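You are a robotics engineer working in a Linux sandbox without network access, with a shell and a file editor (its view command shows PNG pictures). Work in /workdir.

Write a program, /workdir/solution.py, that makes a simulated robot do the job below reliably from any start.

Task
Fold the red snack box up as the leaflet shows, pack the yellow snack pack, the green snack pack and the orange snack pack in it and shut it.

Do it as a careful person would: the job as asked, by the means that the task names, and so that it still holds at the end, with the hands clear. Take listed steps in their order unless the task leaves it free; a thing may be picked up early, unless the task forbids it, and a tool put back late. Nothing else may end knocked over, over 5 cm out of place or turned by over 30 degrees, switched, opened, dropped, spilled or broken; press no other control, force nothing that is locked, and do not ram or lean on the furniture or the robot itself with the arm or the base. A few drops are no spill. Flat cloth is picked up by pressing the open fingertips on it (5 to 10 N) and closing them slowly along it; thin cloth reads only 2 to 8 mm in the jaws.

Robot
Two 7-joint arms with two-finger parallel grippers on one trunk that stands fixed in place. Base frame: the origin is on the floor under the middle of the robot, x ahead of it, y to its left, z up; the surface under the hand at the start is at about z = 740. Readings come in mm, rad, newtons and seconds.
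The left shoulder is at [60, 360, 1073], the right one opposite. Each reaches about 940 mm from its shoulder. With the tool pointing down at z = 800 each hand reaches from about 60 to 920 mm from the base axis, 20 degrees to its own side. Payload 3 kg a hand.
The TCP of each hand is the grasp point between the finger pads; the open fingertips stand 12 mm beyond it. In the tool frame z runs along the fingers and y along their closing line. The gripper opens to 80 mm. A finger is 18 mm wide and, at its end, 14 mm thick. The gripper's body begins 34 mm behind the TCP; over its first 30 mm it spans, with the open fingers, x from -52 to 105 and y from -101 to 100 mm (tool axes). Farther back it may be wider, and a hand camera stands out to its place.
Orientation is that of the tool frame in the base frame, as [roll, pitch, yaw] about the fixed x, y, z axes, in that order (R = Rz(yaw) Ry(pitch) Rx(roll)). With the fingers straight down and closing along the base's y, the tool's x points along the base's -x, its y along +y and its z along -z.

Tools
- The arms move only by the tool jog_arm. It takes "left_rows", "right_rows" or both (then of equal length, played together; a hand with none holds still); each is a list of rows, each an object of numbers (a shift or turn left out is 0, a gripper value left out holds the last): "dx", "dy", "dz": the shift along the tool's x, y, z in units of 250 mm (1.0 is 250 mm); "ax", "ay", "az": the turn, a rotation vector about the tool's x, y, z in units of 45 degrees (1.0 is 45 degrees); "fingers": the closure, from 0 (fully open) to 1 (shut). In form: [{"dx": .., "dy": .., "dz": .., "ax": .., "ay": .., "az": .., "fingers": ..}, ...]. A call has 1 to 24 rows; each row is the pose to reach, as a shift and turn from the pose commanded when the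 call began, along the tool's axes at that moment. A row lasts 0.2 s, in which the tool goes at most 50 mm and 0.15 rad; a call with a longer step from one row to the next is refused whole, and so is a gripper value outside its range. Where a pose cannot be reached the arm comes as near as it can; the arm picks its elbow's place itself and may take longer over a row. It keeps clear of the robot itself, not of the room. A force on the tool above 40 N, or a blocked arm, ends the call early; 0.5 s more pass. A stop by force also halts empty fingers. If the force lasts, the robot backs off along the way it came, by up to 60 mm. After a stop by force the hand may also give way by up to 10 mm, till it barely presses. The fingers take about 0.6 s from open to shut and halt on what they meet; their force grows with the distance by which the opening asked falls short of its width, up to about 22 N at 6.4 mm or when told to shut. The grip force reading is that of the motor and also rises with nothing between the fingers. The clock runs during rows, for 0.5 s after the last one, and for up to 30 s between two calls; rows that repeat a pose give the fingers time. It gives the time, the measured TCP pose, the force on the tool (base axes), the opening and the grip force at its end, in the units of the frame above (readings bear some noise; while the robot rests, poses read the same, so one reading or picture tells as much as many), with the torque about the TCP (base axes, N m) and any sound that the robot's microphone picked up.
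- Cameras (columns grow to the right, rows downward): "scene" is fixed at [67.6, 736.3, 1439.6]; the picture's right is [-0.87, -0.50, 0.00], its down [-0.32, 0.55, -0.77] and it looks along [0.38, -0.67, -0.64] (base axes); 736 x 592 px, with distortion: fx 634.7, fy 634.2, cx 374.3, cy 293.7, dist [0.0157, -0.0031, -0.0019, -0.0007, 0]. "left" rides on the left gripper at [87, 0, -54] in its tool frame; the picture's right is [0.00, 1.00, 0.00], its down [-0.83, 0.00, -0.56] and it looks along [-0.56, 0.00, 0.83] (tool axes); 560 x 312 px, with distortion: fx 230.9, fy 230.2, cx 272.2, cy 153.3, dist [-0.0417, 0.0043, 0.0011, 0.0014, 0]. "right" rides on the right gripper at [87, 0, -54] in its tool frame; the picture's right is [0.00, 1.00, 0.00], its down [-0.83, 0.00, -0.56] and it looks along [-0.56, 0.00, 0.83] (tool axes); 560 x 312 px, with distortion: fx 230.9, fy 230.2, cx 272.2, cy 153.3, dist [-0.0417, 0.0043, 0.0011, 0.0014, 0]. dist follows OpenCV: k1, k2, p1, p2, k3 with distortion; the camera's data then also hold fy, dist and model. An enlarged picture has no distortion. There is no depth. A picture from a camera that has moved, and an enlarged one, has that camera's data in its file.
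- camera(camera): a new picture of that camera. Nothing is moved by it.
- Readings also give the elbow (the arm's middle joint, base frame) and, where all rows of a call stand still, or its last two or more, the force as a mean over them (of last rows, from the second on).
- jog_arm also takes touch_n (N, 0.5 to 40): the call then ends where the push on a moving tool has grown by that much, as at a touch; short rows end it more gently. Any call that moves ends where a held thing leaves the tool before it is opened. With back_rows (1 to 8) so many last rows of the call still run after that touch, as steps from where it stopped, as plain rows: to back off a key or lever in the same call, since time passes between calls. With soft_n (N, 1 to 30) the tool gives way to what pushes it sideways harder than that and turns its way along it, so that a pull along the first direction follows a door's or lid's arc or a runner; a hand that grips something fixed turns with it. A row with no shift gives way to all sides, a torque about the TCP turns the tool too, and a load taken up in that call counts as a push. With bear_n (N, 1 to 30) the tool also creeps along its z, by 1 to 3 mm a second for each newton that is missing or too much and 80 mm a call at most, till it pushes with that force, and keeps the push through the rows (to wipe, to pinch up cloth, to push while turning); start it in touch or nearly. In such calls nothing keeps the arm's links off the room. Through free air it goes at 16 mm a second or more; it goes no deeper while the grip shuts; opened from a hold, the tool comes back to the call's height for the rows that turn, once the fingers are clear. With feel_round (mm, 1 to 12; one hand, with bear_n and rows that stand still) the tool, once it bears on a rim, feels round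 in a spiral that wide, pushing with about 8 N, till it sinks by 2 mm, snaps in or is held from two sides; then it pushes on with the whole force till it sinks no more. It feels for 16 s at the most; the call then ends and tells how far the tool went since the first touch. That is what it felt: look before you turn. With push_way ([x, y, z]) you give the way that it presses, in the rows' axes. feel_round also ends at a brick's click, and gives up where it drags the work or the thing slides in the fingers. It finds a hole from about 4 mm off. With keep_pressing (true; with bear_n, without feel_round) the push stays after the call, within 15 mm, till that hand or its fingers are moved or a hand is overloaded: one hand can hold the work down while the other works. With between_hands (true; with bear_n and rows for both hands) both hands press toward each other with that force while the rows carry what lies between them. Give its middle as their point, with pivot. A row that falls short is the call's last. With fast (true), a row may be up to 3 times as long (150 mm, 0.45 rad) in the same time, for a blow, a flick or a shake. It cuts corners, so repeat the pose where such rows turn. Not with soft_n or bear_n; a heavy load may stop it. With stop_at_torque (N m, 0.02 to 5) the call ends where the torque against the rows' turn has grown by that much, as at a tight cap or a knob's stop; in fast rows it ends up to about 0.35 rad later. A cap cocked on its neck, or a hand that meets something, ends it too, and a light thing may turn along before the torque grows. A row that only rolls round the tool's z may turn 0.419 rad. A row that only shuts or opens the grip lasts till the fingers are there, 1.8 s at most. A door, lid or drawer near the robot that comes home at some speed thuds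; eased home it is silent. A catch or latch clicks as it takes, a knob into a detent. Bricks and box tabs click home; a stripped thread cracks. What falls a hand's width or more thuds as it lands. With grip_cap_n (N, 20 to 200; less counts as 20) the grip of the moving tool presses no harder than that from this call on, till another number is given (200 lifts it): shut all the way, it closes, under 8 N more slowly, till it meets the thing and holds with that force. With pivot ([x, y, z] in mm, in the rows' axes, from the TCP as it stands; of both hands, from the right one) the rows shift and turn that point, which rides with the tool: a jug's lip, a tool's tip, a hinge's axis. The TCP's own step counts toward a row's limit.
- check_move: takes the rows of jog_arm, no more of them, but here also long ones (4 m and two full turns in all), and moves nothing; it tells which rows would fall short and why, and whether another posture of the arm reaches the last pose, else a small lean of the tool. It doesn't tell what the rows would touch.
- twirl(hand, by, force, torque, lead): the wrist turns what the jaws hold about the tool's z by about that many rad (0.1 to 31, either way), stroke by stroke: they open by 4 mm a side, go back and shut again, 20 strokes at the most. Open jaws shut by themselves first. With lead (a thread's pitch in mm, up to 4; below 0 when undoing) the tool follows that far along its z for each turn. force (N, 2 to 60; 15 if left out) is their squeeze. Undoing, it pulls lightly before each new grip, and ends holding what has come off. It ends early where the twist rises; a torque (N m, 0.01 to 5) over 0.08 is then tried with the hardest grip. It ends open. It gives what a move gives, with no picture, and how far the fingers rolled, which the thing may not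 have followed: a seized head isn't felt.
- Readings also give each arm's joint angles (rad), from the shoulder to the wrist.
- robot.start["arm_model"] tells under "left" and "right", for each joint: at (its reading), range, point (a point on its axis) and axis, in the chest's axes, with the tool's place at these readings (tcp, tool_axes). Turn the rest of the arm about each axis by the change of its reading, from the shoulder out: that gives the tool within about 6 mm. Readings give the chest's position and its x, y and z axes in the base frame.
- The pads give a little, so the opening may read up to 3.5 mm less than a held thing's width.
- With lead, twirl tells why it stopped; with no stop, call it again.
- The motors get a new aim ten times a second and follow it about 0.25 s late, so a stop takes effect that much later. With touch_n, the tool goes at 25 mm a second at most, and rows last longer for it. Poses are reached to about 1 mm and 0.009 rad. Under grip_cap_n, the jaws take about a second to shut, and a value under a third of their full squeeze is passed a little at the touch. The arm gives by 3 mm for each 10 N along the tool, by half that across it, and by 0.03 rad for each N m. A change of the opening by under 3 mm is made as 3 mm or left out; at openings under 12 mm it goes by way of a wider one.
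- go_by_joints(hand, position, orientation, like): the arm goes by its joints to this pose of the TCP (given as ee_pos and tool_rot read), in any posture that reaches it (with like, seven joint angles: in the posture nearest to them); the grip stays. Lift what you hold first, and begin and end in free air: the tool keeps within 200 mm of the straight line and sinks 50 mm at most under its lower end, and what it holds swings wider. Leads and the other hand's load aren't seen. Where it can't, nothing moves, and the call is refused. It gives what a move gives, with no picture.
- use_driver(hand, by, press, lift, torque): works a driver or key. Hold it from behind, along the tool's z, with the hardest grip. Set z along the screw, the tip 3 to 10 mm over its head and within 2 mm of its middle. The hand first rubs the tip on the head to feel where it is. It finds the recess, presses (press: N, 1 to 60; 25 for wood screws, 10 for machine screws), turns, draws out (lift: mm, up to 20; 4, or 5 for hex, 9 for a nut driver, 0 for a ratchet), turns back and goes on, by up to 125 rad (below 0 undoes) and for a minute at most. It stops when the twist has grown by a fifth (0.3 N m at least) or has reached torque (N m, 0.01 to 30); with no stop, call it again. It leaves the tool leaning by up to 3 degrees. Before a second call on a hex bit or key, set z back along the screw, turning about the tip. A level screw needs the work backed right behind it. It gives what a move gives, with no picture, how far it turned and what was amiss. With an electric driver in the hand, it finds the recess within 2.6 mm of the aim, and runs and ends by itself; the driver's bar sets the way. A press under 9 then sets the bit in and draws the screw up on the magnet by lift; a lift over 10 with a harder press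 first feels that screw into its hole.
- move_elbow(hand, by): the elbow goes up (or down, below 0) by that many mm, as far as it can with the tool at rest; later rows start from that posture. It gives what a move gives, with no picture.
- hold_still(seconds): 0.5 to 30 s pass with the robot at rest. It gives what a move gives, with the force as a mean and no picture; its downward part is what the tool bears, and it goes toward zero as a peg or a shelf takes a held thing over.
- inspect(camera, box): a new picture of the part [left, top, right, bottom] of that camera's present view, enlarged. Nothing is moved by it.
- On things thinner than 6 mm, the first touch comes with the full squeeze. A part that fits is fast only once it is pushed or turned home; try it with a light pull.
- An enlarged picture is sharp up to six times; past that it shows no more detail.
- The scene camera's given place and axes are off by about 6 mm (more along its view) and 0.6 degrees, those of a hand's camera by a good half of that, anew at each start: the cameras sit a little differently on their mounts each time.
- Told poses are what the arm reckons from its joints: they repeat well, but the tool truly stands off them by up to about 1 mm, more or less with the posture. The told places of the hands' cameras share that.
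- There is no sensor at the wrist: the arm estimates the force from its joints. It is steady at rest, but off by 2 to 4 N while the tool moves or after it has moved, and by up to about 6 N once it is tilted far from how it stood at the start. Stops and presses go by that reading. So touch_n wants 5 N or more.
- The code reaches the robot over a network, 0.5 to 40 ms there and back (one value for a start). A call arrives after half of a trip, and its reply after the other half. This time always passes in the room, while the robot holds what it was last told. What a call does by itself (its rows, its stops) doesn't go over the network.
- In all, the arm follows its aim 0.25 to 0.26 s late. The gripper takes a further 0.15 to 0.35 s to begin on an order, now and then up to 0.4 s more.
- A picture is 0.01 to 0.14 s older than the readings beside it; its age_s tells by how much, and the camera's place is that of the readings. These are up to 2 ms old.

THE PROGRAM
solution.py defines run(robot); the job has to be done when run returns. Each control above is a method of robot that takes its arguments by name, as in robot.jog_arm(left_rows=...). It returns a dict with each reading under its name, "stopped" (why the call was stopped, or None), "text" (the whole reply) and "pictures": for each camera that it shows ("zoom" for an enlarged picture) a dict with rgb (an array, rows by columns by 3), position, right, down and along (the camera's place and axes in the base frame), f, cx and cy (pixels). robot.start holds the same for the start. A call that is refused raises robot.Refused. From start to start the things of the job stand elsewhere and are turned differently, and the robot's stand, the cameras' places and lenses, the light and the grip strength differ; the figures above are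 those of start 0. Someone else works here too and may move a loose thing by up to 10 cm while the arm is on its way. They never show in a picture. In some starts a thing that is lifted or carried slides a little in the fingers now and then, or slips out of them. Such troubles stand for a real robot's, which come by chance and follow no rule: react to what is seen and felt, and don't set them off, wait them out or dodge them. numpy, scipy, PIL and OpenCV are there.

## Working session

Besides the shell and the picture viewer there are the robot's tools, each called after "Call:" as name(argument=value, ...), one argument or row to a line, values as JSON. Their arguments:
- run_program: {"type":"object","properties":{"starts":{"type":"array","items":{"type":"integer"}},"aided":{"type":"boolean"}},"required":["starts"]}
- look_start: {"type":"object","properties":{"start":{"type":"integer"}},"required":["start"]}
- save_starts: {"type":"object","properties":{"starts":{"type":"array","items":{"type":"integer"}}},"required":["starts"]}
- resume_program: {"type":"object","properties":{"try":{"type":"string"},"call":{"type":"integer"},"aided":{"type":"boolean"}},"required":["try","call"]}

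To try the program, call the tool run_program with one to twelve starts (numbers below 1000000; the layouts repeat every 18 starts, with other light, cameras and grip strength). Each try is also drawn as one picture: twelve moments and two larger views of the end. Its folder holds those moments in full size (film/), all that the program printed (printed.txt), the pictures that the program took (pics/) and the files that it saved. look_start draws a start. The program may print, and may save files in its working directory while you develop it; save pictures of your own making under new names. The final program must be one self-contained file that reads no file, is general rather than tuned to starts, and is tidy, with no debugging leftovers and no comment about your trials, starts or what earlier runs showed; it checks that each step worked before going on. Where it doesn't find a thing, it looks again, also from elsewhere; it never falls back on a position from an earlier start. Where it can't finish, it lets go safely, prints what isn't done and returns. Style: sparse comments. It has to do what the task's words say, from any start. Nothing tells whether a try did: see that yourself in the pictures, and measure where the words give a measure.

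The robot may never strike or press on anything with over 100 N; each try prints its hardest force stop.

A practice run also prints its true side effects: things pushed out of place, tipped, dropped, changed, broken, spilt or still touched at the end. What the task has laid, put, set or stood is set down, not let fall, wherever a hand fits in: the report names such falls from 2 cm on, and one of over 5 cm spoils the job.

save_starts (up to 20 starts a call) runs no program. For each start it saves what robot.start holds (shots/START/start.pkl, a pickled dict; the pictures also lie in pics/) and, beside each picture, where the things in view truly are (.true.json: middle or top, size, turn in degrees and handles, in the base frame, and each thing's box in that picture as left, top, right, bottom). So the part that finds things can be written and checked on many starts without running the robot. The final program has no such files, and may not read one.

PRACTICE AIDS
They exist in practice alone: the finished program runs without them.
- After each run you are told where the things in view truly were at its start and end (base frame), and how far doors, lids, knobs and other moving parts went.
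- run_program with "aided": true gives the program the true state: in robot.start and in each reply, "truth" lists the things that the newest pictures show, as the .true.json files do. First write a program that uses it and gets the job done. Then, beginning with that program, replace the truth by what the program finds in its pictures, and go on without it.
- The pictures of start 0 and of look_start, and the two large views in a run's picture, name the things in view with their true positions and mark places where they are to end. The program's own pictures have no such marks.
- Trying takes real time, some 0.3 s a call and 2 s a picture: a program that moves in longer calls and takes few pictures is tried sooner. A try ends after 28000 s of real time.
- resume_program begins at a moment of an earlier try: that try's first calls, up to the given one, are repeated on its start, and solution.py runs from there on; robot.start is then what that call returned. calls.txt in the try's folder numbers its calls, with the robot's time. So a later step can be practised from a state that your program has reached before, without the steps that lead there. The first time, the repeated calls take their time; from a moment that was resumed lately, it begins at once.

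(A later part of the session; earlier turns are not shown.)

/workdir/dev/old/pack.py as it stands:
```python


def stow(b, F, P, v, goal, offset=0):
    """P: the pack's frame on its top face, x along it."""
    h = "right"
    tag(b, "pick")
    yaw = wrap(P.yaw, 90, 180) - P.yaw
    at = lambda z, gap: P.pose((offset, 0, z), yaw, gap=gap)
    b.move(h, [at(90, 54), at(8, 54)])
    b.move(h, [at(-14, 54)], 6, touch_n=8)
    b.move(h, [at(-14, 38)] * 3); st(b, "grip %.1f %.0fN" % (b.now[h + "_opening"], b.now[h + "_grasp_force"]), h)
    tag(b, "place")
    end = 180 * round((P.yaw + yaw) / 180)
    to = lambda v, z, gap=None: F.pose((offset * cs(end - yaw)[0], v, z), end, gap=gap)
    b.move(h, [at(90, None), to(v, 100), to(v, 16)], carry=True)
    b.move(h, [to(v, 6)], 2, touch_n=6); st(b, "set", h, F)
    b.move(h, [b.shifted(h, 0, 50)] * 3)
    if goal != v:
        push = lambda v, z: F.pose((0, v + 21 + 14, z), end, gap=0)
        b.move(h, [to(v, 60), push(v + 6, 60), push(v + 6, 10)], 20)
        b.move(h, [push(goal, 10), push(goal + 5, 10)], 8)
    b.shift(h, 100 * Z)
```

```bash
cd /workdir/dev && cat fold.py
```

```text
# ---------------------------------------------------------------- folding

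CORNER = vec(-9, -14, 12)
SQUARE = {"left": -90, "right": 90}
FRONT_U = -12


def land(b, h, pose):
    """Sets the fingertips on the card."""
    p, R, gap = pose
    b.move(h, [(p + 70 * Z, R, gap), (p + 7 * Z, R, gap)])
    if not b.touch(h, 16, 7):
        raise Trouble("no card under the fingers")


def hold(b, h, pose, out=0.0):
    b.fly(h, (pose[0] + 140 * Z, *pose[1:]), out)
    land(b, h, pose)
    b.bear(h, HOLD_N, keep_pressing=True)
    b.holder = h


def hold_lid(b, F):
    hold(b, "left", F.pose((0, 290, 3), -90, (0, 18), 80))


def feel_board(b, F):
    """The height of the board under the blank."""
    land(b, "left", F.pose((0, 0, 3), gap=80))
    level = b.point("left")[2] - 3; st(b, "landed %.1f" % level, "left")
    b.release("left")
    return level


def drag_blank(b, way):
    """Draws the blank through the frames in `way`."""
    land(b, "left", way[0].pose((0, 30, 3), gap=80))
    b.bear("left", 15)
    z = way[0].local(b.cmd["left"][0])[2] - TIP[2]
    b.move("left", [G.pose((0, 30, z)) for G in way], 6, bear_n=15); st(b, "dragged", "left")
    b.release("left")


def fold_panel(b, h, H, width, top, side=0):
    """Folds a panel to `top` and lets it spring back. H lies on its hinge, with x away from the panel."""
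    spin = 90 if top > 130 else 0

    def at(x, z, a=0, most=20):
        yaw, lean = 90 - spin * np.interp(a, (55, 115), (0, 1)), np.interp(a, (22, 50), (0, most))
        return H.pose((x, 9, z), yaw, (-lean, side), 0, CORNER)

    def arc(a):
        c, s = cs(a)
        back = np.interp(a, (20, 45, 70, 90, 130), (-4, -2, 1.5, 1.5, 0))
        m, n = cs(np.interp(a, (22, 50, 70, 180), (90, 70, 70, 180)))
        return at(-width * c + 9 * m - back * n, max(floor + 2, 1.5 + width * s - 9 * n - back * m), a)

    b.move(h, [at(-width - 8, 70), at(-width - 8, 6)])
    b.touch(h, 10)
    floor = H.local(b.point(h, CORNER))[2]
    # Friction lifts the edge; it stays high enough for the finger to get under it.
    b.move(h, [at(-width - 6, floor + 0.3), at(5 - width, floor + 0.3)], 2.5); st(b, "in z0=%.1f" % floor, h, H, CORNER)
    angles = (3, 6, 10, 15, 20, 26, 32, 38, 44, 50, 56)
    b.move(h, [at((5 - width) * cs(a)[0], floor + (width - 5) * cs(a)[1]) for a in angles]); st(b, "up", h, H, CORNER)
    b.move(h, [at(-width - 8, 0.75 * width), at(-width - 8, floor + 2)], 12); st(b, "out")
    b.move(h, [arc(a) for a in range(18, 56, 5)], 5); st(b, "53", h, H, CORNER)
    b.move(h, [arc(58 + (top - 58) * cs(a)[1]) for a in range(0, 91, 3)]); st(b, "top", h, H, CORNER)
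    b.wait(3 if spin else 2); st(b, "held", h, H, CORNER)
    if spin:
        away = [at(-14, 42, 115, 12), at(-18, 100, 115, np.interp(H.o[0], (320, 460), (6, 16)))]
        b.move(h, [arc(a) for a in np.linspace(top, 115, 5)] + away, 12); st(b, "rest")
    else:
        b.move(h, [arc(a) for a in np.linspace(top, 70, 6)] + [at(-36, 30, 70), at(-50, 70, 70)], 12); st(b, "rest")


def fold_lengthwise(b, F, su, v, hinge, width, top=168):
    """Stands up a side or a wing, while the other hand holds the card down across from it."""
    out = np.interp(F.world((0, v, 0))[1], (130, 240), (0.5, 0.25))
    if su < 0:
        h = "right"
        hold(b, "left", F.pose((hinge - 37, v, 5), -180, (20, 0), 80), out=out)
        b.move(h, [F.pose((-hinge - width - 30, v - 60, 110), 90, gap=0)])
    else:
        h = "left"
        b.fly(h, F.pose((140, v + 110, 130), -90), out)
        hold(b, "right", F.pose((41 - hinge, v, 5), 0, (-15, 0), 80))
    fold_panel(b, h, F.sub((su * hinge, v, 0), 90 + su * 90), width, top)
    b.release(b.holder)


def fold_ear(b, h, F, su, sv, start, top=160):
    """Turns the ear at the corner su, sv inwards between the finger pads."""
    def at(a, gap, z=25.5):
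        r = np.interp(a, (60, 120), (40, 52 if sv < 0 else 49))
        along = vec(-su * cs(a)[1], sv * cs(a)[0])
        lean = vec(2 if su > 0 else np.interp(a, (30, 80), (4, -2)), 0)
        if h == "right" and sv > 0:
            lean -= along * np.interp(a, (40, 90), (7, 0))
        return F.pose((*(vec(su * (86.5 + z / 30), sv * 88.4) + r * along), z), SQUARE[h] + su * sv * a, lean, gap)

    start, gap = (max(start, -12), 76) if start < 30 else (start, 30)
    b.move(h, [at(start, gap, 75), at(start, gap)], 20)
    b.grip(h, 6)
    b.move(h, [at(a, 6) for a in np.linspace(start, top, 27)]); st(b, "ear top", h, F)
    b.wait(4); st(b, "held", h, F)
    b.move(h, [at(a, 6) for a in np.linspace(top, 100, 10)])
    b.move(h, [at(100, 36)])
    b.move(h, [at(100, 36, 85)]); st(b, "ear rest")


def square_side(b, h, F, su):
    def at(u, z):
        return F.pose((su * (u + 14), 50 if h == "left" else -20, z), SQUARE[h], gap=0)

    b.move(h, [at(106, 85), at(106, 38), at(85.5, 38)], 15); st(b, "nudge", h, F)
    b.move(h, [at(106, 38), at(106, 90)], 25); st(b, "nudged")


def fold_ears(b, h, F, corners):
    ready = F.pose((corners[0][0] * 100, corners[0][1] * 130, 130), SQUARE[h], gap=40)
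    if h == "right":
        hold_lid(b, F)
        b.move(h, [ready])
    else:
        b.fly(h, ready, out=0.3)
        hold(b, "right", F.pose((0, -170, 3), 90, (0, -15), 80))
    for su, sv, start in corners:
        fold_ear(b, h, F, su, sv, start)
        if sv > 0:
            square_side(b, h, F, su)
    b.release(b.holder)


def roll_front(b, F):
    """Lifts the front wall and rolls the inner wall over the ears."""
    h = "right"

    def outer(v, z, lean=0, gap=0):
        return F.pose((FRONT_U, v, z), 0, (0, lean), gap, (0, gap / 2 + 14, 12))

    def arc(a, r, gap=0):
        return outer(-91.3 - r * cs(a)[0], floor + r * cs(a)[1], -min(30, a), gap)

    b.move(h, [outer(-202, 110), outer(-202, 32)])
    if b.move(h, [outer(-202, 6)], 4, touch_n=8):
        raise Trouble("something lies right before the blank")
    b.touch(h, 12)
    floor = F.local(b.point(h))[2]
    # As with the sides, friction lifts the edge till it stays high enough to get under.
    b.move(h, [outer(-200, floor + 0.3), outer(-190, floor + 0.1)], 2.5); st(b, "in z0=%.1f" % floor, h, F)
    angles = (2, 4, 7, 10, 14, 18, 22, 26, 30, 35, 40, 44, 48, 52, 52)
    b.move(h, [arc(a, np.interp(a, (0, 25, 35, 52), (98.7, 99.5, 98, 88))) for a in angles]); st(b, "52", h, F)
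    b.move(h, [outer(-205, 45, -20), outer(-205, 8)], 12); st(b, "out", h, F)
    b.move(h, [outer(-193, 11, -10), outer(-183, 21, -20), outer(-171, 34, -25), outer(-164, 43, -27)], 4); st(b, "under", h, F)
    b.move(h, [arc(a, 84) for a in range(35, 56, 5)]); st(b, "55", h, F)
    b.move(h, [b.shifted(h, gap=60)] * 2)
    b.move(h, [arc(a, 83, 60) for a in (76, 80, 85, 90)]); st(b, "90", h, F)
    for v, z, gap in ((-80, 80, 60), (-69, 74, 60), (-62, 67, 50), (-56, 62, 43), (-50, 58, 38)):
        b.move(h, [outer(v, z, -30, gap)], 7); st(b, "roll", h, F)


def catch_front(b, F):
    """Takes up a front wall that isn't locked but has its inner wall already rolled."""
    def at(a, r, lean=35, gap=50):
        return F.pose((FRONT_U, -92.8 - r * cs(a)[0], r * cs(a)[1]), 0, (0, -lean), gap, (0, -gap / 2, 12))

    b.move("right", [at(65, 130), at(50, 75)])
    b.move("right", [at(42, 40)], 5); st(b, "behind", "right", F)
    b.move("right", [at(a, 38, 35 - (a - 45) / 6, 50 - (a - 45) / 5) for a in range(45, 91, 5)]); st(b, "caught", "right", F)


def tuck_front(b, F):
    """Brings the inner wall down, pinches it upright and presses its tabs home with the palm."""
    h = "right"
    for z, lean, gap in ((30, 27, 38), (26, 22, 38), (20, 14, 34), (13, 8, 31), (6, 0, 31), (9, 0, 31)):
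        b.move(h, [F.pose((FRONT_U, -92.8, z), 0, (0, -lean), gap, (0, -gap / 2, 12))], 4); st(b, "down%d" % z, h, F)
    # The pinch jerks the card sideways, so the hand that holds it down only hovers from here on.
    b.shift("left", (0.3 * HOLD_N + 3) * Z); st(b, "hover", "left", F)
    for _ in range(6):
        # Rocking takes the tabs' weight off the base.
        v = -94 + max(b.opening(h) - 6, 9) / 2
        b.move(h, [F.pose((FRONT_U, v, 10), 0, (0, -lean), 0) for lean in (0, 0, 0, 2, 4, 6, 8, 10, 10, 6, 3, 0, 0)]); st(b, "pinch", h, F)
        if b.opening(h) < 10.2:
            break
    if not 6 < b.opening(h) < 10.2:
        raise Trouble("the inner wall isn't upright between the fingers")
    if not b.clicked:
        b.move(h, [F.pose((FRONT_U, -89.5, 9.5))])
        b.ease_grip(h, 15); st(b, "eased %.0f" % b.now["right_grasp_force"])
        for force in (19, 29):
            b.bear(h, force, 10); st(b, "palm", h, F)
            if b.clicked:
                break
        b.shift(h, force / 3 * Z)
    b.grip(h, 60)
    b.release(h, 80)


def fold_front(b, F, rolled):
    b.clicked = False
    hold(b, "left", F.pose((15, 130, 3), -180, gap=80), out=0.45)
    (catch_front if rolled else roll_front)(b, F)
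    tuck_front(b, F)
    b.release("left", 100); st(b, "released")


def seat_front(b, F):
    h = "right"
    b.park("left")
    for u in (-46, 46):
        b.move(h, [F.pose((u, -83, z), 90, gap=0) for z in (100, 58)])
        b.touch(h, 10, 7)
        b.bear(h, 15, 8); st(b, "seat", h, F)
        b.release(h, 50)


def crease_flap(b, F, top=130):
    b.move("left", [F.pose((20, 420, 120), 0, (12, 0), 0)])
    hold(b, "right", F.pose((0, 172, 3), 90, (0, -10), 50, (9, 0, 12)))
    fold_panel(b, "left", F.sub((1, 313.8, 0), -90), 39.2, top, 12)
    b.release("right", 110)


def pinch_front(b, F, u=0):
    b.move("right", [F.pose((u, -88, z), gap=22) for z in (110, 60)])
    b.move("right", [F.pose((u, -88, 26), gap=22)], 15)
    if not 5 < b.grip("right", 0) < 13:
        raise Trouble("the front wall isn't between the fingers")


def free_front(b):
    b.grip("right", 20)
    b.move("right", [b.shifted("right", z * Z, gap) for z, gap in ((8, 20), (8, 80), (8, 80), (8, 80), (40, 80))])


def draw_tray(b, F, G):
    b.park("left")
    pinch_front(b, F); st(b, "pinched %.1f" % b.opening("right"), "right", F)
    b.move("right", [G.pose((0, -88, 26.3))], 15)
    free_front(b); st(b, "drawn")
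```

```bash
cd /workdir/dev && cat job.py
```

```text
# ---------------------------------------------------------------- the job

PLACE = ("x", "y", "yaw")
SIDES = ("near side", "far side")
EARS = {(su, sv): f"{END[su]} {wall} ear" for su in END for sv, wall in ((-1, "front"), (1, "back"))}
# distance, yaw and lean of the hands' looks at the box
LOOKS = {"left": ((320, 0, (22, 0)), (420, 0, (20, 0)), (340, -90, (0, -15))),
         "right": ((320, 90, (0, 15)), (400, 90, (0, 0)), (340, 180, (-15, 0)))}
# the same for the flat blank and for the packs, each after the v that is looked at
SURVEY = (("left", -40, 320, 0, (22, 0)), ("left", 200, 320, 0, (14, 0)), ("left", 0, 300, -90, (0, -15)),
          ("left", 40, 320, -180, (0, 0)), ("right", -40, 320, 90, (0, 15)), ("right", -200, 320, 180, (-15, 0)),
          ("right", -90, 300, 90, (0, 0)))
SEARCH = ((-290, 350, 90, (0, 20)), (-290, 380, 180, (-15, 0)), (-260, 350, 90, (0, 0)), (-420, 380, 90, (0, 15)),
          (0, 380, 90, (0, 15)))


def handy(x):
    """The greatest y at which the right hand has easy reach over the whole tray."""
    return np.interp(x, (500, 600), (150, 70))


class Job:
    def __init__(self, robot):
        self.b = Bot(robot)
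        self.box = {"x": 500.0, "y": 100.0, "z": TABLE + BOARD[2], "yaw": 0.0}
        self.board = None
        self.packs = {}

    @property
    def F(self):
        return Frame((self.box["x"], self.box["y"], self.box["z"]), self.box["yaw"])

    def views(self, hand, target, *looks):
        """A view of the target for each look (distance, yaw, lean) that the arm can take."""
        self.b.park("left" if hand == "right" else "right")
        for look in looks:
            with suppress(Trouble):
                self.b.fly(hand, aim(target, *look))
                yield self.b.look(hand)

    def fit(self, view, panels=(), or_else=()):
        # Till the survey is made, a free height takes up the camera's error.
        free = PLACE + panels + (() if self.board else ("z",))
        fits = [fit_box([view], {**self.box, **dict(zip(panels, angles))}, free) for angles in ((), *or_else)]
        if max(share for _, share in fits) < 0.88:
            fits += [fit_box([view], search_box(view, state, panels), free) for state, _ in fits]
        fits[1:] = [fit for fit in fits[1:] if all(-15 < fit[0][name] < 135 or "ear" in name for name in panels)]
        state, share = min(fits, key=lambda fit: view.mismatch(fit[0]) + 2000 * (fit is not fits[0]))
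        seen(self, view, state, share, panels)
        if share > 0.8:
            self.box = {**state, "z": self.box["z"]}
        return share > 0.8

    def see(self, *panels, hand="left", v=40, first=0, or_else=()):
        """Brings the box's place and the angles of these panels up to date; or_else lists other angles to expect."""
        for look in (LOOKS[hand] * 2)[first:]:
            before = self.F
            for view in self.views(hand, before.world((0, v, 0)), look):
                if self.fit(view, panels, or_else) and np.linalg.norm(self.F.o - before.o) < 40:
                    return view
        raise Trouble("the box is not to be made out")

    def let_go(self):
        """Frees the hands; one that holds the card down does so till the other is clear."""
        b = self.b
        if b.holder:
            with suppress(Trouble):
                b.bear(b.holder, 15, keep_pressing=True)
        for h in sorted(HANDS, key=lambda h: h == b.holder):
            if b.pose(h)[0][2] < 900:
                if h != b.holder:
                    with suppress(Trouble):
                        if b.opening(h) > 1.2:
                            b.grip(h, min(80, b.opening(h) + 45))
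                        b.shift(h, -45 * b.cmd[h][1][:, 2], 15)
                try:
                    b.release(h)
                except Trouble:
                    with suppress(Trouble):
                        b.shift(h, vec(20, np.sign(SHOULDER[h][1]) * 60, 40), 20)
                        b.release(h)

    def repeat(self, what, act, done, tries=3, whole=False):
        """Acts until `done` finds the step done. With `whole`, one that got done by a mishap is done over once."""
        for left in reversed(range(tries)):
            mishap = False
            try:
                act()
            except Trouble as why:
                print(f"{what}: {why}"); fail(self)
                self.let_go()
                mishap = True
            if done():
                if not (mishap and whole and left):
                    return
                whole = False
        raise Trouble(f"could not {what}")

    def survey(self):
        """Finds the blank and the board. The flat blank, seen from many sides, also shows how the cameras sit."""
        for target in ((500, 150), (500, -20), (620, 150), (440, 300)):
            overview = list(self.views("left", vec(*target, self.box["z"]), (430, 0, (12, 0))))
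            if any(map(self.fit, overview)):
                break
        self.see()
        self.box["z"] = feel_board(self.b, self.F)
        for _ in range(3):
            views = [view for hand, v, *look in SURVEY for view in self.views(hand, self.F.world((0, v, 0)), look)]
            state, share = fit_box(views, self.box, PLACE, HANDS); seen(self, views[-1], state, share, ()); print(self.b.mounts)
            contrast, board = find_board(overview + views, self.F.o)
            if share > 0.9 and contrast > 0.45:
                self.box, self.board = state, board; rep(self, "board")
                return
            self.see()
        raise Trouble("the blank on its board is not to be made out")

    def spot(self, name, views):
        """Goes through the views until one shows the whole pack; tells whether it was seen at all."""
        self.packs.pop(name, None)
        best = 0
        for view, centre, reach in views:
            for other in PACKS:
                P, score = find_pack(view, other, centre, reach)
                if other == name and score > best:
                    self.packs[name], best = P, score
                elif other != name and P and (score == 1 or other not in self.packs):
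                    self.packs[other] = P
            rep(self, "packs")
            if best == 1:
                break
        return best > 0

    def search(self, name):
        places = [(self.F.world((0, v, 0)), look) for v, *look in SEARCH]
        views = ((view, at, 320) for at, look in places for view in self.views("right", at, look))
        if name not in self.packs and not self.spot(name, views):
            raise Trouble(f"the {name} pack is not to be found")
        return self.packs[name]

    def close_in(self, name):
        """Brings the right hand over a pack; returns the pack's frame as seen from there."""
        for _ in range(3):
            P = self.search(name)
            leans = ((0, 0), (0, 22 if P.o[1] < 50 else -15), (22 if P.o[0] < 470 else -22, 0))
            looks = [(230, wrap(P.yaw, 90, 180), lean) for lean in leans]
            if self.spot(name, ((view, P.o, 200) for view in self.views("right", P.o, *looks))):
                return self.packs[name]
        raise Trouble(f"the {name} pack is not to be made out")

    def work_place(self, room, lane=0):
        """A place for the box that is clear of the leaflet and in easy reach, with the packs `room` before its middle
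        and `lane` more where a finger has to come down."""
        self.packs.clear()
        u, v, _ = self.board.local(np.vstack([self.search(name).world(PACK_RIM) for name in PACKS])).T
        near = np.clip(392 - self.board.o[0], -70, -48)
        least = (v + room + lane * (np.abs(u - near) < 45)).max()
        liked = self.board.local((self.box["x"], min(self.box["y"], handy(self.board.o[0] + near)), 0))[1]
        return self.board.sub((near, max(least, min(liked, -20)), 0), 0)

    def place_blank(self):
        goal = self.work_place(212, 34); print("goal", goal.o, goal.yaw)

        def drag():
            u, v, _ = goal.local(self.F.o)
            clear = goal.sub((0, max(v, 0), 0), 0)
            drag_blank(self.b, [self.F, clear.sub((u, 0, 0), self.F.yaw - goal.yaw), clear, goal])
            self.box.update(x=goal.o[0], y=goal.o[1], yaw=goal.yaw)

        def there():
            self.see()
            u, v, _ = goal.local(self.F.o)
            return abs(u) < 10 and -5 < v < 20 and abs(self.F.yaw - goal.yaw) < 4

        if not there():
            self.repeat("draw the blank clear", drag, there, 5)

    def stand_up(self, su, kind, v, hinge, width, least):
        name = f"{END[su]} {kind}"
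        loose = (EARS[su, -1], EARS[su, 1]) if kind == "side" else ()

        def upright():
            self.box.update({name: 85, **dict.fromkeys(loose, -30)})
            self.see(name, *loose, v=max(v, 0) + 20, or_else=[(0, 0, 0)])
            return self.box[name] > least

        self.repeat(f"stand the {name} up", lambda: fold_lengthwise(self.b, self.F, su, v, hinge, width), upright)

    def fold_sides(self):
        for su in END:
            self.stand_up(su, "side", -30, 86.5, 48.5, 78)

    def see_ears(self, names):
        self.box.update(dict.fromkeys(names, 90))
        for k in (0, 2, 1):
            view = self.see(*SIDES, v=0, first=k)
            angles = {name: ear_angle(view, self.box, name) for name in names}
            self.box.update({name: angle or -30 for name, angle in angles.items()}); rep(self, "ears")
            names = [name for name in names if angles[name] is None]
            if not names:
                return

    def fold_ears(self):
        shares = {"right": [(-1, -1), (1, -1)], "left": [(1, 1)]}
        in_reach = np.linalg.norm(self.F.world((-66, 125, 0))[:2] - SHOULDER["right"]) < 812
        shares["right" if in_reach else "left"].append((-1, 1))
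        self.box.update(dict.fromkeys(EARS.values(), -30))
        for h, corners in shares.items():
            def due():
                return [(*corner, self.box[EARS[corner]]) for corner in corners if self.box[EARS[corner]] < 78]

            def turned():
                self.see_ears([EARS[corner] for corner in corners])
                return not due()

            self.repeat("turn the ears in", lambda: fold_ears(self.b, h, self.F, due()), turned)

    def fold_front(self):
        def locked():
            self.box.update(front=90, rim=90, inner=90)
            self.see("front", "rim", "inner", v=0, or_else=((0, 0, 0), (45, 50, 40)))
            return self.b.clicked and self.box["front"] > 82 and self.box["rim"] + self.box["inner"] > 150

        def lock():
            if self.box.get("front", 90) < 28:
                # It has stayed flat: a pack may have come to lie in the way.
                self.place_blank()
            if not self.b.clicked or self.box["front"] < 82:
                fold_front(self.b, self.F, self.box.get("front", 0) > 28)
            if locked():
                seat_front(self.b, self.F)

        self.repeat("lock the front wall", lock, locked, 5, whole=True)

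    def fetch(self, name):
        """Grips a pack; one that is hemmed in, or gives no hold where it lies, is drawn free first."""
        missed = None
        for _ in range(3):
            P = self.close_in(name)
            walls = self.F.world(TRAY_RIM)
            obstacles = np.vstack([Q.world(PACK_RIM) for Q in self.packs.values() if Q is not P] + [walls])
            room, offset, gap = plan_grip(P, obstacles)
            if room <= -2:
                # It may lie on top of the others.
                room, offset, gap = plan_grip(P, walls)
            print("offset", offset, gap, round(room, 1)); tp(self)
            if room > -2 and not (missed and np.linalg.norm(P.o - missed.o) < 12):
                on_board = (np.abs(self.board.local(P.o)[:2]) < vec(*BOARD[:2]) / 2).all()
                if grip_pack(self.b, P, offset, gap, 0 if on_board else -BOARD[2]):
                    return P, offset
                missed = P
            else:
                ends = {s: P.sub((0, 40 * s, 0), 0) for s in (-1, 1)}
                merit = {s: (plan_grip(Q, obstacles)[0], -np.linalg.norm(Q.o - self.F.o)) for s, Q in ends.items()}
                draw_pack(self.b, P, max(merit, key=merit.get), self.F)
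                missed = None
        raise Trouble("the fingers get no hold")

    def stow(self, name, v, goal):
        def carry():
            carry_pack(self.b, *self.fetch(name), self.F, v)

        def place():
            return self.F.local(self.packs[name].o)

        def lies_inside():
            views = ((self.see(hand="right", v=0, first=k), self.F.o + 3 * Z, 150) for k in range(3))
            return (self.spot(name, views) and abs(place()[0]) < 11 and -51 < place()[1] < 75
                    and abs(wrap(self.packs[name].yaw - self.F.yaw, 0, 180)) < 12)

        self.repeat(f"pack the {name} pack", carry, lies_inside, 6, whole=True)
        self.repeat(f"push the {name} pack home", lambda: push_pack(self.b, self.F, place()[1], goal),
                    lambda: lies_inside() and place()[1] < goal + 10)

    def fold_back(self):
        """Creases the back wall, then lays the lid open again to make room for the packs and the wings."""
        def rise(*expected):
            self.box.update(back=expected[0], lid=0, flap=0)
            self.see("back", "lid", "flap", v=150, or_else=[(a, 0, 0) for a in expected[1:]])
            return raised(self.box)

        self.move_tray(*self.work_place(150).o[:2])
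        self.repeat("fold the back wall", lambda: fold_back(self.b, self.F, raised(self.box)),
                    lambda: rise(35, 15, 0) > 24)
        self.repeat("lay the lid open", lambda: lay_open(self.b, self.F, raised(self.box)),
                    lambda: rise(3, 18, 35) < 6)

    def pack(self):
        for name, v, goal in zip(PACKS, (26, 26, 60), (-44, 0, 44)):
            self.stow(name, v, goal)

    def move_tray(self, x, y):
        goal = Frame((x, y, self.box["z"]), self.board.yaw)

        def draw():
            draw_tray(self.b, self.F, goal)
            self.box.update(x=x, y=y, yaw=goal.yaw)

        def there():
            self.see(v=150)
            return np.linalg.norm(self.F.o - goal.o) < 15

        if np.linalg.norm(self.F.o - goal.o) > 15:
            self.repeat("draw the tray into reach", draw, there)

    def fold_lid(self):
        x, y, _ = self.board.o
        self.move_tray(x - 70, max(y - 265, -80))
        for su in END:
            self.stand_up(su, "wing", 205, 82, 39, 85)

        def creased():
            self.box["flap"] = 70
            self.see("flap", v=230, or_else=[(0,)])
            return self.box["flap"] > 58

        self.repeat("crease the flap", lambda: crease_flap(self.b, self.F), creased)
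        if self.box["x"] < 420:
            self.move_tray(min(x + 10, 460), self.box["y"])

    def shut(self):
        def close():
            a = raised(self.box)
            if a < 20:
                lift_lid(self.b, self.F, a)
                a = 15
            else:
                a = min(a - 4, 135)
                reach_lid(self.b, self.F, a)
            if a < 58:
                crease_back(self.b, self.F, a)
                a = 64
            close_lid(self.b, self.F, a)

        def closed():
            self.box.update(back=88, lid=92, flap=88)
            self.see("back", "lid", "flap", v=0, first=1, or_else=((0, 0, 70), (30, 5, 70), (45, 45, 70), (85, 50, 70)))
            return self.box["back"] + self.box["lid"] > 175

        self.repeat("shut the lid", close, closed, 4)


def run(robot):
    job = Job(robot)
    steps = [("find the blank", job.survey), ("draw the blank clear", job.place_blank),
             ("fold the sides", job.fold_sides), ("fold the ears", job.fold_ears),
             ("lock the front wall", job.fold_front), ("fold the back wall", job.fold_back),
             ("pack the snacks", job.pack), ("fold the wings and the flap", job.fold_lid), ("shut the lid", job.shut)]
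    steps = resume(job, steps)
    try:
        while steps:
            mark(job, steps[0][0])
            steps[0][1]()
            steps.pop(0)
    except Exception as why:
        print(f"Stopped: {why}. Not done: {', '.join(name for name, _ in steps)}.")
    try:
        job.let_go()
        for h in HANDS:
            job.b.park(h)
    except Trouble as why:
        print(f"The hands are not parked: {why}")
    finish(job)
```

```bash
cd /workdir/dev && cat lib.py && cat k1.py
```

```text
"""Folds the snack box, packs it and shuts it.

Places on the box are (u, v, z) in mm from the middle of its base: u away from the robot,
v towards the lid, z up from the board. Angles are in degrees.
"""
from contextlib import suppress

import cv2
import numpy as np
from scipy.ndimage import map_coordinates
from scipy.optimize import least_squares
from scipy.spatial.transform import Rotation as Rot

Z = np.array([0.0, 0.0, 1.0])
DOWN = np.diag([-1.0, 1.0, -1.0])
HANDS = ("left", "right")
MID_YAW = {"left": -80.0, "right": 80.0}
SHOULDER = {"left": (60, 360), "right": (60, -360)}
TIP = np.array([0.0, 0.0, 12.0])
HOLD_N = 20


def vec(*a):
    return np.array(a, float)


def turn(axis, deg):
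    axis = np.asarray(axis, float)
    return Rot.from_rotvec(axis / np.linalg.norm(axis) * np.radians(deg)).as_matrix()


def cs(deg):
    return np.cos(np.radians(deg)), np.sin(np.radians(deg))


def wrap(deg, mid=0.0, period=360.0):
    return (deg - mid + period / 2) % period - period / 2 + mid


def attitude(yaw, lean=(0, 0)):
    """Fingers down, turned by yaw, the wrist leaning by `lean` degrees towards x and y."""
    return Rot.from_rotvec(np.radians([-lean[1], lean[0], 0])).as_matrix() @ turn(Z, yaw) @ DOWN


def yaw_lean(R, hand):
    up = -R[:, 2]
    s = np.hypot(up[0], up[1])
    lean = up[:2] / max(s, 1e-9) * np.degrees(np.arctan2(s, up[2]))
    M = Rot.from_rotvec(np.radians([lean[1], -lean[0], 0])).as_matrix() @ R @ DOWN
    return vec(wrap(np.degrees(np.arctan2(M[1, 0], M[0, 0])), MID_YAW[hand]), *lean)


def apart(a, b):
    return np.linalg.norm(a[0] - b[0]) + 100 * np.linalg.norm(a[1] - b[1])


class Frame:
    """A level frame in the room."""

    def __init__(self, origin, yaw):
        self.o, self.yaw, self.R = np.array(origin, float), float(yaw), turn(Z, yaw)

    def world(self, p):
        return self.o + np.asarray(p, float) @ self.R.T

    def local(self, p):
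        return (np.asarray(p, float) - self.o) @ self.R

    def sub(self, origin, yaw):
        return Frame(self.world(origin), self.yaw + yaw)

    def pose(self, p, yaw=0, lean=(0, 0), gap=None, tip=TIP):
        """The tool pose that puts the tool's point `tip` at p."""
        R = self.R @ attitude(yaw, lean)
        return self.world(p) - R @ np.asarray(tip, float), R, gap


ROOM = Frame((0, 0, 0), 0)
PARK = {"left": ROOM.pose((430, 510, 1000), -60), "right": ROOM.pose((440, -360, 1000), 60)}


class Trouble(Exception):
    """A step that did not go as it should."""


class Bot:
    """Moves the hands through poses (place, turn, gap between the fingers)."""

    def __init__(self, robot):
        self.robot = robot
        self.now = dict(robot.start)
        self.cmd = {h: self.pose(h) for h in HANDS}
        self.mounts = {h: np.zeros(6) for h in HANDS}
        self.holder = None
        self.clicked = False

    def call(self, tool, **args):
        try:
            self.now.update(getattr(self.robot, tool)(**args))
        except self.robot.Refused as why:
            raise Trouble(f"{tool} was refused: {why}") from None
        self.clicked |= "click" in self.now["text"].partition("heard")[2]

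    def pose(self, h):
        return np.array(self.now[h + "_ee_pos"], float), Rot.from_euler("xyz", self.now[h + "_tool_rot"]).as_matrix()

    def point(self, h, tip=TIP):
        p, R = self.pose(h)
        return p + R @ np.asarray(tip, float)

    def opening(self, h):
        return self.now[h + "_opening"]

    def sync(self, h):
        self.cmd[h] = self.pose(h)

    def rows(self, h, poses):
        p0, R0 = self.cmd[h]
        out = []
        for p, R, gap in poses:
            shift = R0.T @ (p - p0) / 250
            spin = Rot.from_matrix(R0.T @ R).as_rotvec() / (np.pi / 4)
            row = dict(zip(("dx", "dy", "dz", "ax", "ay", "az"), map(float, (*shift, *spin))))
            if gap is not None:
                row["fingers"] = float(np.clip(1 - gap / 80, 0, 1))
            out.append(row)
        return out

    def path(self, h, way, step):
        p0, R0 = self.cmd[h]
        a0 = yaw_lean(R0, h)
        out = []
        for p, R, gap in way:
            a = yaw_lean(R, h)
            n = int(max(1, np.ceil(np.linalg.norm(p - p0) / step), np.ceil(np.linalg.norm(a - a0) / 7.5)))
            for k in np.arange(1, n + 1) / n:
                ak = a0 + (a - a0) * k
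                out.append((p0 + (p - p0) * k, attitude(ak[0], ak[1:]), gap))
            p0, a0 = p, a
        return out

    def go(self, ways, step=40.0, carry=False, **opts):
        """Plays each hand's way; tells whether a touch ended it."""
        paths = {h: self.path(h, w, step) for h, w in ways.items()}
        n = max(len(v) for v in paths.values())
        paths = {h: v + [v[-1]] * (n - len(v)) for h, v in paths.items()}
        holder = None if self.holder in ways else self.holder
        i = jolts = 0
        while i < n:
            part = {h: v[i:i + 24] for h, v in paths.items()}
            self.call("jog_arm", **{h + "_rows": self.rows(h, v) for h, v in part.items()}, **opts)
            self.trace(part, opts)
            stop = self.now["stopped"] or ""
            if not stop and "out of reach" not in self.now["text"]:
                self.cmd.update({h: v[-1][:2] for h, v in part.items()})
                i += 24
                continue
            for h in paths:
                self.sync(h)
            if holder and "limit" in stop:
                # Any stop by force ends the push of the hand that holds the card down.
                self.bear(holder, HOLD_N, keep_pressing=True)
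            lost, jolted = "held thing left" in stop, "limit" in stop and f"({holder} hand)" in stop
            jolts += jolted
            if lost and not carry or jolted and jolts <= 3:
                i += max(1, min(int(np.argmin([apart(pose, self.cmd[h]) for pose in v])) for h, v in part.items()))
            elif stop and "touch_n" in opts and not (lost or jolted):
                return True
            else:
                raise Trouble(stop or "out of reach")
        return False

    def move(self, h, way, step=40.0, **opts):
        return self.go({h: way}, step, **opts)

    def shifted(self, h, by=0, gap=None):
        return self.cmd[h][0] + np.asarray(by, float), self.cmd[h][1], gap

    def shift(self, h, by, step=40.0, gap=None, **opts):
        return self.move(h, [self.shifted(h, by, gap)], step, **opts)

    def grip(self, h, gap):
        self.move(h, [self.shifted(h, gap=gap)] * 3)
        return self.opening(h)

    def ease_grip(self, h, force):
        """Lessens the squeeze of shut fingers."""
        full = max(self.now[h + "_grasp_force"], force)
        self.grip(h, self.opening(h) - 6.4 * force / full)

    def touch(self, h, depth, force=6):
        return self.shift(h, -depth * Z, 1.0, touch_n=force)

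    def bear(self, h, force, rows=5, **opts):
        self.move(h, [self.shifted(h)] * rows, bear_n=force, push_way=list(self.cmd[h][1].T @ -Z), **opts)

    def release(self, h, height=70):
        """Lifts a hand off what it bears on; bearing has moved its commanded pose."""
        if h == self.holder:
            self.holder = None
        self.move(h, [self.shifted(h, 12 * Z), self.shifted(h, height * Z)])
        self.sync(h)

    def wait(self, seconds):
        self.call("hold_still", seconds=seconds)

    def swing(self, h, pose, out=0.0):
        """Goes by the joints, to a posture with the elbow over the line from the shoulder to the wrist,
        or leaning `out` (rad): that turns the bulge of the forearm away from the other arm."""
        p, R, _ = pose
        x, y = (p - 210 * R[:, 2])[:2] - SHOULDER[h]
        sense = -1 if h == "left" else 1
        bearing = np.arctan2(y, x)
        like = vec(sense * bearing, 0.2, 0, 2.3, 0, 0.7, sense * (bearing - np.radians(yaw_lean(R, h)[0])))
        if out:
            twist = np.interp(np.hypot(x, y), (330, 450, 600), (2.1, 1.5, 0.8))
            like += (-twist, out - 0.2, twist, 0.2, -1.3 * out, 0, 0.9 * out)
        orientation = Rot.from_matrix(R).as_euler("xyz")
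        self.call("go_by_joints", hand=h, position=list(p), orientation=list(orientation), like=list(like))
        self.sync(h)

    def fly(self, h, pose, out=0.0):
        """Goes to a pose high over the table and opens the fingers."""
        if apart(self.cmd[h], pose) > 10:
            p = self.cmd[h][0]
            if p[2] < 890:
                onward = vec(*(pose[0] - p)[:2] / 3, 930 - p[2])
                self.move(h, [self.shifted(h, max(0, 850 - p[2]) * Z), self.shifted(h, onward)])
            self.swing(h, pose, out)
            if self.opening(h) < 78:
                self.grip(h, 80)

    def park(self, h):
        self.fly(h, PARK[h])

    def look(self, h):
        self.call("camera", camera=h)
        return View(h, self.now["pictures"][h], self.pose(h), self.opening(h), self.mounts[h])
import sys; from fake import *
from lay import LAY
for f in ('lib.py','see.py','fold.py','pack.py','lid.py','job.py'): exec(open(f).read())
def st(*a): pass
tp2=snap=tp=seen=rep=fail=finish=st
def resume(j,s): return s
def mark(j,n): j.b.robot.tag=n.split()[0]+'-'+n.split()[-1]; j.stage=j.b.robot.tag
Bot.trace=lambda *a:None
Bot.force=lambda *a:0
Bot.look=lambda *a:None
def tagged(name):
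    f=globals()[name]
    def g(b,*a,**k):
        old=b.robot.tag; b.robot.tag=old+'/'+name+''.join(str(x) for x in a[1:2] if isinstance(x,int))+(a[0][0] if isinstance(a[0],str) else '')
        try: return f(b,*a,**k)
        finally: b.robot.tag=old
    globals()[name]=g
for n in 'drag_blank fold_back lay_open fold_lengthwise fold_ears fold_front seat_front crease_flap draw_tray lift_lid crease_back reach_lid close_lid push_pack'.split(): tagged(n)
_mp=carry_pack
def carry_pack(b,P,o,F,v):
    _mp(b,P,o,F,v); n=min(TRUE,key=lambda n:np.linalg.norm(TRUE[n].o-P.o)); TRUE[n]=F.sub((0,v,0),0)
_pp=push_pack
def push_pack(b,F,v,g):
    _pp(b,F,v,g); n=min(TRUE,key=lambda n:np.linalg.norm(TRUE[n].o-F.world((0,v,0)))); TRUE[n]=F.sub((0,g,0),0)
def fit(self,view,panels=(),o=()):
    if not hasattr(self,'init'): self.init=1; t=L['red snack box']; self.box.update(x=t['centre'][0],y=t['centre'][1],yaw=t['yaw'])
    for p in panels: self.box[p]=(90 if p!='flap' else 70) if 'back' not in panels or 'shut' in self.stage else self.box[p]
    return True
Job.fit=fit
def find_pack(v,n,*a): return TRUE[n],1
def ear_angle(*a): return 90
def fit_box(v,s,*a): return s,1
def find_board(*a):
    t=L.get('order box board') or dict(centre=[445,220 if S==2 else 120]); return 1,Frame((*t['centre'][:2],752),0)
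_print=print
def one(s):
    global L,TRUE,S,print
    S=s; L=LAY[s]; TRUE={n:Frame((*L[n+' snack pack']['centre'][:2],752),L[n+' snack pack']['yaw']) for n in PACKS}
    out=[]; print=lambda *a:out.append(' '.join(map(str,a))) if not str(a[0]).startswith('{') and not (a[0]=='offset' and a[3]>=5) else 0
    r=Fake(); run(r); print=_print
    r.report('%d t=%.0f %s'%(s,r.t,' '.join(out)))
np.set_printoptions(precision=0,suppress=True)
from multiprocessing import Pool
with Pool(2) as p: p.map(one,[int(a) for a in sys.argv[1:]])
```

```bash
cd /workdir/dev && cat pack.py lid.py && grep -n "BOARD" see.py
```

```text
# ---------------------------------------------------------------- packing

PACK_RIM = np.insert(beads(mirrored([(60, -21), (60, 21)])), 2, 0, axis=1)
# The tray's walls, thickened by the slant of the fingers; the back is open between the ears.
TRAY_RIM = np.array([(u, v, 0) for half in (76, 87, 98)
                     for u, v in beads(mirrored([(half, -half - 1), (half, half + 1)])) if v < 0 or abs(u) > 27])


def plan_grip(P, obstacles):
    """The fingers' room, the place along the pack, as near its middle as they have room, and their gap."""
    x, y, _ = P.local(obstacles).T
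    grips = [(0, 72)] + [(at, 54) for at in (0, -16, 16, -32, 32, -48, 48)]
    rooms = [min(5, np.maximum(np.abs(x - at) - 9, np.abs(y) - gap / 2 - 14).min()) for at, gap in grips]
    return max(rooms), *grips[np.argmax(rooms)]


def grip_pack(b, P, offset, gap, floor):
    """Reaches down to just over `floor`; tells whether the pack is held."""
    h = "right"

    def over(z):
        return P.pose((offset, 0, z), wrap(P.yaw, 90, 180) - P.yaw, gap=gap)

    b.move(h, [over(90), over(55)], 30)
    if b.move(h, [over(9)], 4, touch_n=8) or b.touch(h, 6.5 - floor, 8):
        b.shift(h, 4 * Z)
    st(b, "down", h, P)
    if P.local(b.point(h))[2] < 34 and 39.3 < b.grip(h, 38) < 46:
        st(b, "grip %.1f %.0fN" % (b.opening(h), b.now["right_grasp_force"]), h, P)
        return True
    b.grip(h, gap)
    b.shift(h, 70 * Z)
    return False


def draw_pack(b, P, side, F):
    """Draws a pack sideways with the fingertips on its top; one that stands on edge falls flat."""
    h = "right"
    hold_lid(b, F)
    b.move(h, [P.pose((0, 3 * side, z), wrap(P.yaw + 90, 90, 180) - P.yaw, gap=0) for z in (110, 80)])
    if b.touch(h, 74):
        st(b, "on top", h, P)
        b.move(h, [b.shifted(h, 40 * side * P.R[:, 1])], 4, bear_n=5); st(b, "drawn", h, P)
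    b.release(h)
    b.release("left")


def carry_pack(b, P, offset, F, v):
    """Sets the pack, taken at P, down across the tray at v."""
    h, yaw = "right", wrap(P.yaw, 90, 180)
    end = 180 * round(yaw / 180)
    u = offset * cs(end + P.yaw - yaw)[0]
    way = [P.pose((offset, 0, 72), yaw - P.yaw)] + [F.pose((u, v, z), end) for z in (72, 30)]
    try:
        b.move(h, way, 25, carry=True); st(b, "over %.1f" % b.opening(h), h, F)
    finally:
        if b.opening(h) > 39.3:
            b.touch(h, F.local(b.point(h))[2] - 2); st(b, "set", h, F)
    b.grip(h, 50)
    b.shift(h, 70 * Z, 20)


def push_pack(b, F, v, goal):
    """Pushes the pack at v towards the front wall."""
    def at(v, z):
        return F.pose((0, v + 35, z), gap=0)

    b.move("right", [at(v + 7, 110), at(v + 7, 30)])
    if b.move("right", [at(v + 7, 10)], 3, touch_n=8):
        raise Trouble("no room behind the pack")
    b.move("right", [at(goal, 10), at(goal + 5, 10)], 8); st(b, "pushed", "right", F)
    b.shift("right", 80 * Z)


# ---------------------------------------------------------------- shutting

LID_U = 43


def on_lid(wall, lid, s, out=0.0):
    """(v, z) of the point s along the lid from its hinge and `out` off its middle plane."""
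    c, n = cs(wall + lid)
    return vec(91.8, 1.5) + 49 * vec(*cs(wall)) + s * vec(c, n) + out * vec(n, -c)


def bend(a):
    """The back wall's and the lid's angles when the lid is pushed up to a."""
    wall = min(90, a - min(a / 2, 9))
    return wall, a - wall


def raised(state):
    """By how much the lid's end is raised about the back wall's hinge."""
    v, z = on_lid(state.get("back", 0), state.get("lid", 0), 173) - (91.8, 1.5)
    return max(0, wrap(np.degrees(np.arctan2(z, v)), 90))


def lid_finger(F, a, off=0.0, flap=0):
    """The left hand, open, with its rear finger under the end of the lid, which is raised by a.
    `flap` is the length that a flap adds while it is still flat."""
    lean = np.interp(a, (15, 25, 60, 112, 135, 155, 180), (55, 62, 62, 62, 66, 53, 24))
    s = np.interp(a, (55, 100), (158, 146))
    if lean > 180 - a:
        return F.pose((LID_U, *on_lid(*bend(a), s - 14, 1.5)), 0, (0, lean), 80, (0, 54, 12))
    p = on_lid(*bend(a), 174.5 + flap, 1.5) - (174.5 - s) * vec(*cs(max(a, 90 - lean))) + off * vec(*cs(-lean))
    return F.pose((LID_U, *p), 0, (0, lean), 80, (0, 40, 12))


def fold_back(b, F, start):
    """Folds the back wall up by the flat lid, which is raised by `start`, and lets it spring back."""
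    def tipped(a):
        return F.pose((-35, -92.8, 0), 0, (0, -a), tip=(0, -4.8, 38))

    def under(a):
        return lid_finger(F, a, flap=36)

    first = max(15, start - 8)
    p, R, gap = under(first)
    b.fly("left", F.pose((LID_U, 400, 130 + 3 * start), 0, (0, 30)))
    pinch_front(b, F, -35); st(b, "anchor", "right", F)
    # Tipping the tray raises the lid's end to where the jaws can take it in.
    b.move("right", [tipped(a) for a in np.linspace(0, max(0, 14.5 - 0.8 * start), 6)]); st(b, "tilted", "right", F); tp2(b, F)
    try:
        b.move("left", [(p + F.R @ vec(0, 65, 0), R, gap), (p, R, gap)], 20); st(b, "in", "left", F, (0, 40, 12)); tp2(b, F)
    finally:
        b.move("right", [tipped(0)], 4); st(b, "lowered", "right", F); tp2(b, F)
    b.move("left", [under(a) for a in np.linspace(first, 106, 24)]); st(b, "up R%s" % b.force("right"), "left", F, (0, 40, 12)); tp2(b, F)
    b.wait(1)
    b.move("left", [under(a) for a in range(100, 29, -5)]); st(b, "back", "left", F, (0, 40, 12)); tp2(b, F)
    b.shift("left", F.R @ vec(0, 55, 30)); st(b, "out", "left", F, (0, 40, 12)); tp2(b, F)
    b.shift("left", 110 * Z)
    free_front(b); st(b, "freed"); tp2(b, F)


def lay_open(b, F, start):
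    """Presses the lid, which is raised by `start`, flat again."""
    def over(a, above=0):
        return F.pose((LID_U, 91.8 + 200 * cs(a)[0], 4 + above + 200 * cs(a)[1]), gap=0, tip=(0, 14, 12))

    b.fly("left", over(start, 110))
    pinch_front(b, F, -35)
    b.move("left", [over(start, 30)])
    b.move("left", [over(a) for a in np.linspace(start, 0.5, 14)], 15); st(b, "flat R%s" % b.force("right"), "left", F); tp2(b, F)
    b.wait(3)
    b.shift("left", 130 * Z, 15); st(b, "let up", "left", F); tp2(b, F)
    free_front(b); st(b, "freed"); tp2(b, F)


def lift_lid(b, F, start):
    """The right hand lifts the lid by a wing, so that the left gets a finger under it."""
    def wing(a, height=22, gap=0):
        return F.pose((-81.5, *on_lid(*bend(a), 95, -height)), 90, (0, -12 - a), gap)

    b.go({"right": [wing(start, 110, 22)], "left": [F.pose((LID_U, 400, 110 + 4 * start), 0, (0, 30), 80)]})
    for h in HANDS:
        b.swing(h, b.shifted(h))
    b.move("right", [wing(start, 50, 22)])
    b.move("right", [wing(start, 22, 22)], 10)
    b.grip("right", 0); st(b, "pinched %.1f" % b.opening("right"), "right", F)
    b.move("right", [wing(a) for a in np.linspace(start, 15, 8)[1:]]); st(b, "lifted %.1f" % b.opening("right"), "right", F)
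    if not 1.2 < b.opening("right") < 5:
        raise Trouble("the wing isn't between the fingers")
    p, R, gap = lid_finger(F, 15, 7)
    b.move("left", [(p + F.R @ vec(0, 40, 10), R, gap), (p, R, gap)], 25)
    b.move("left", [lid_finger(F, 15.3)], 3); st(b, "under", "left", F, (0, 40, 12))
    b.grip("right", 20)
    b.move("right", [wing(15, 80, 20)], 25); st(b, "let go")


def reach_lid(b, F, a):
    """Brings the left hand behind a lid that stands up by more than a."""
    p, R, gap = lid_finger(F, a)
    b.fly("left", F.pose((LID_U, 400, 280), 0, (0, 30)))
    b.move("left", [(p - 70 * R[:, 2] + 50 * Z, R, gap), (p - 70 * R[:, 2], R, gap)])
    b.move("left", [(p, R, gap)], 12); st(b, "reached %.0f" % a, "left", F, (0, 40, 12))


def crease_back(b, F, start):
    pinch_front(b, F, -35); st(b, "anchored")
    b.move("left", [lid_finger(F, a) for a in np.arange(start + 2, 62, 3)]); st(b, "60", "left", F, (0, 40, 12))
    b.move("left", [lid_finger(F, a) for a in np.linspace(64, 112, 15)]); st(b, "112", "left", F, (0, 40, 12))
    b.wait(3)
    b.move("left", [lid_finger(F, a) for a in np.linspace(108, 62, 12)]); st(b, "62", "left", F, (0, 40, 12))
    free_front(b); st(b, "free")


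def straddle(F, lid, back=0.0, wall=True):
    """The left hand with its front finger on the lid and its rear one behind the back wall."""
    e = 90 - lid
    depth = (on_lid(90, lid, 0, 1.5) - (93.3, 38)) @ vec(*cs(e))[::-1]
    tilt = np.degrees(np.arcsin(depth / 80))
    p = vec(93.3, 38) + 80 * vec(-cs(e + tilt)[0], cs(e + tilt)[1]) + back * vec(cs(e)[0], -cs(e)[1])
    return F.pose((LID_U, *p), 0, (0, e + (tilt if wall else -2)), 80, (0, -40, 12))


def close_lid(b, F, start):
    """The left hand brings the lid down; the right keeps the box from sliding, then steers the flap in."""
    def guide(v, z, lean=20):
        return F.pose((0, v, z), 90, (0, -lean), 80, (-9, 0, 12))

    def steer(lid):
        return guide(np.interp(lid, (68, 76, 79, 83), (-72, -75, -75, -78)), np.interp(lid, (68, 76), (84, 61)))

    def slide(k):
        return F.pose((LID_U, *on_lid(90, 45 + 17 * k, 132 - 72 * k, 1.5)), 0, (0, 66 - 38 * k), 80, (0, 54, 12))

    b.move("right", [guide(-110, 90), guide(-104, 47, 42)])
    b.move("right", [guide(-93.5, 47, 42)], 5); st(b, "stop", "right", F, (-9, 0, 12))
    b.move("left", [lid_finger(F, a) for a in np.linspace(start, 135, 20)]); st(b, "135", "left", F, (0, 54, 12))
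    b.move("left", [slide(k) for k in np.linspace(0.1, 1, 10)]); st(b, "slid", "left", F, (0, 54, 12))
    b.move("left", [straddle(F, 62, -78, False), straddle(F, 66, 12, False)], 10); st(b, "slid 2", "left", F, (0, -40, 12))
    b.move("left", [straddle(F, 67, 12), straddle(F, 68)], 4); st(b, "straddle", "left", F, (0, -40, 12))
    b.move("right", [guide(-112, 52, 42), guide(-112, 90), guide(-100, 90)], 20)
    b.move("right", [guide(-88, 89), guide(-72, 84)], 3); st(b, "flap in", "right", F, (-9, 0, 12))
    for angles in (range(69, 77), range(77, 84)):
        b.go({"left": [straddle(F, a) for a in angles], "right": [steer(a) for a in angles]}); st(b, "tuck", "right", F, (-9, 0, 12))
    b.move("right", [guide(-100, 63), guide(-130, 110)], 15); st(b, "away")
    b.move("left", [straddle(F, a) for a in range(84, 94)]); st(b, "home", "left", F, (0, -40, 12))
    b.shift("left", F.R @ vec(0, 1, 8), 2); st(b, "8 up")
    b.shift("left", F.R @ vec(0, 10, 25), 4); st(b, "33 up")
    b.shift("left", F.R @ vec(0, 120, 100)); st(b, "left off")
9:BOARD = (340, 760, 12)
170:    return find_rectangle(charts.mean(0).filled(0.5) - 0.5, centre, 4, BOARD[:2], np.arange(-12, 12.1, 0.5))
```

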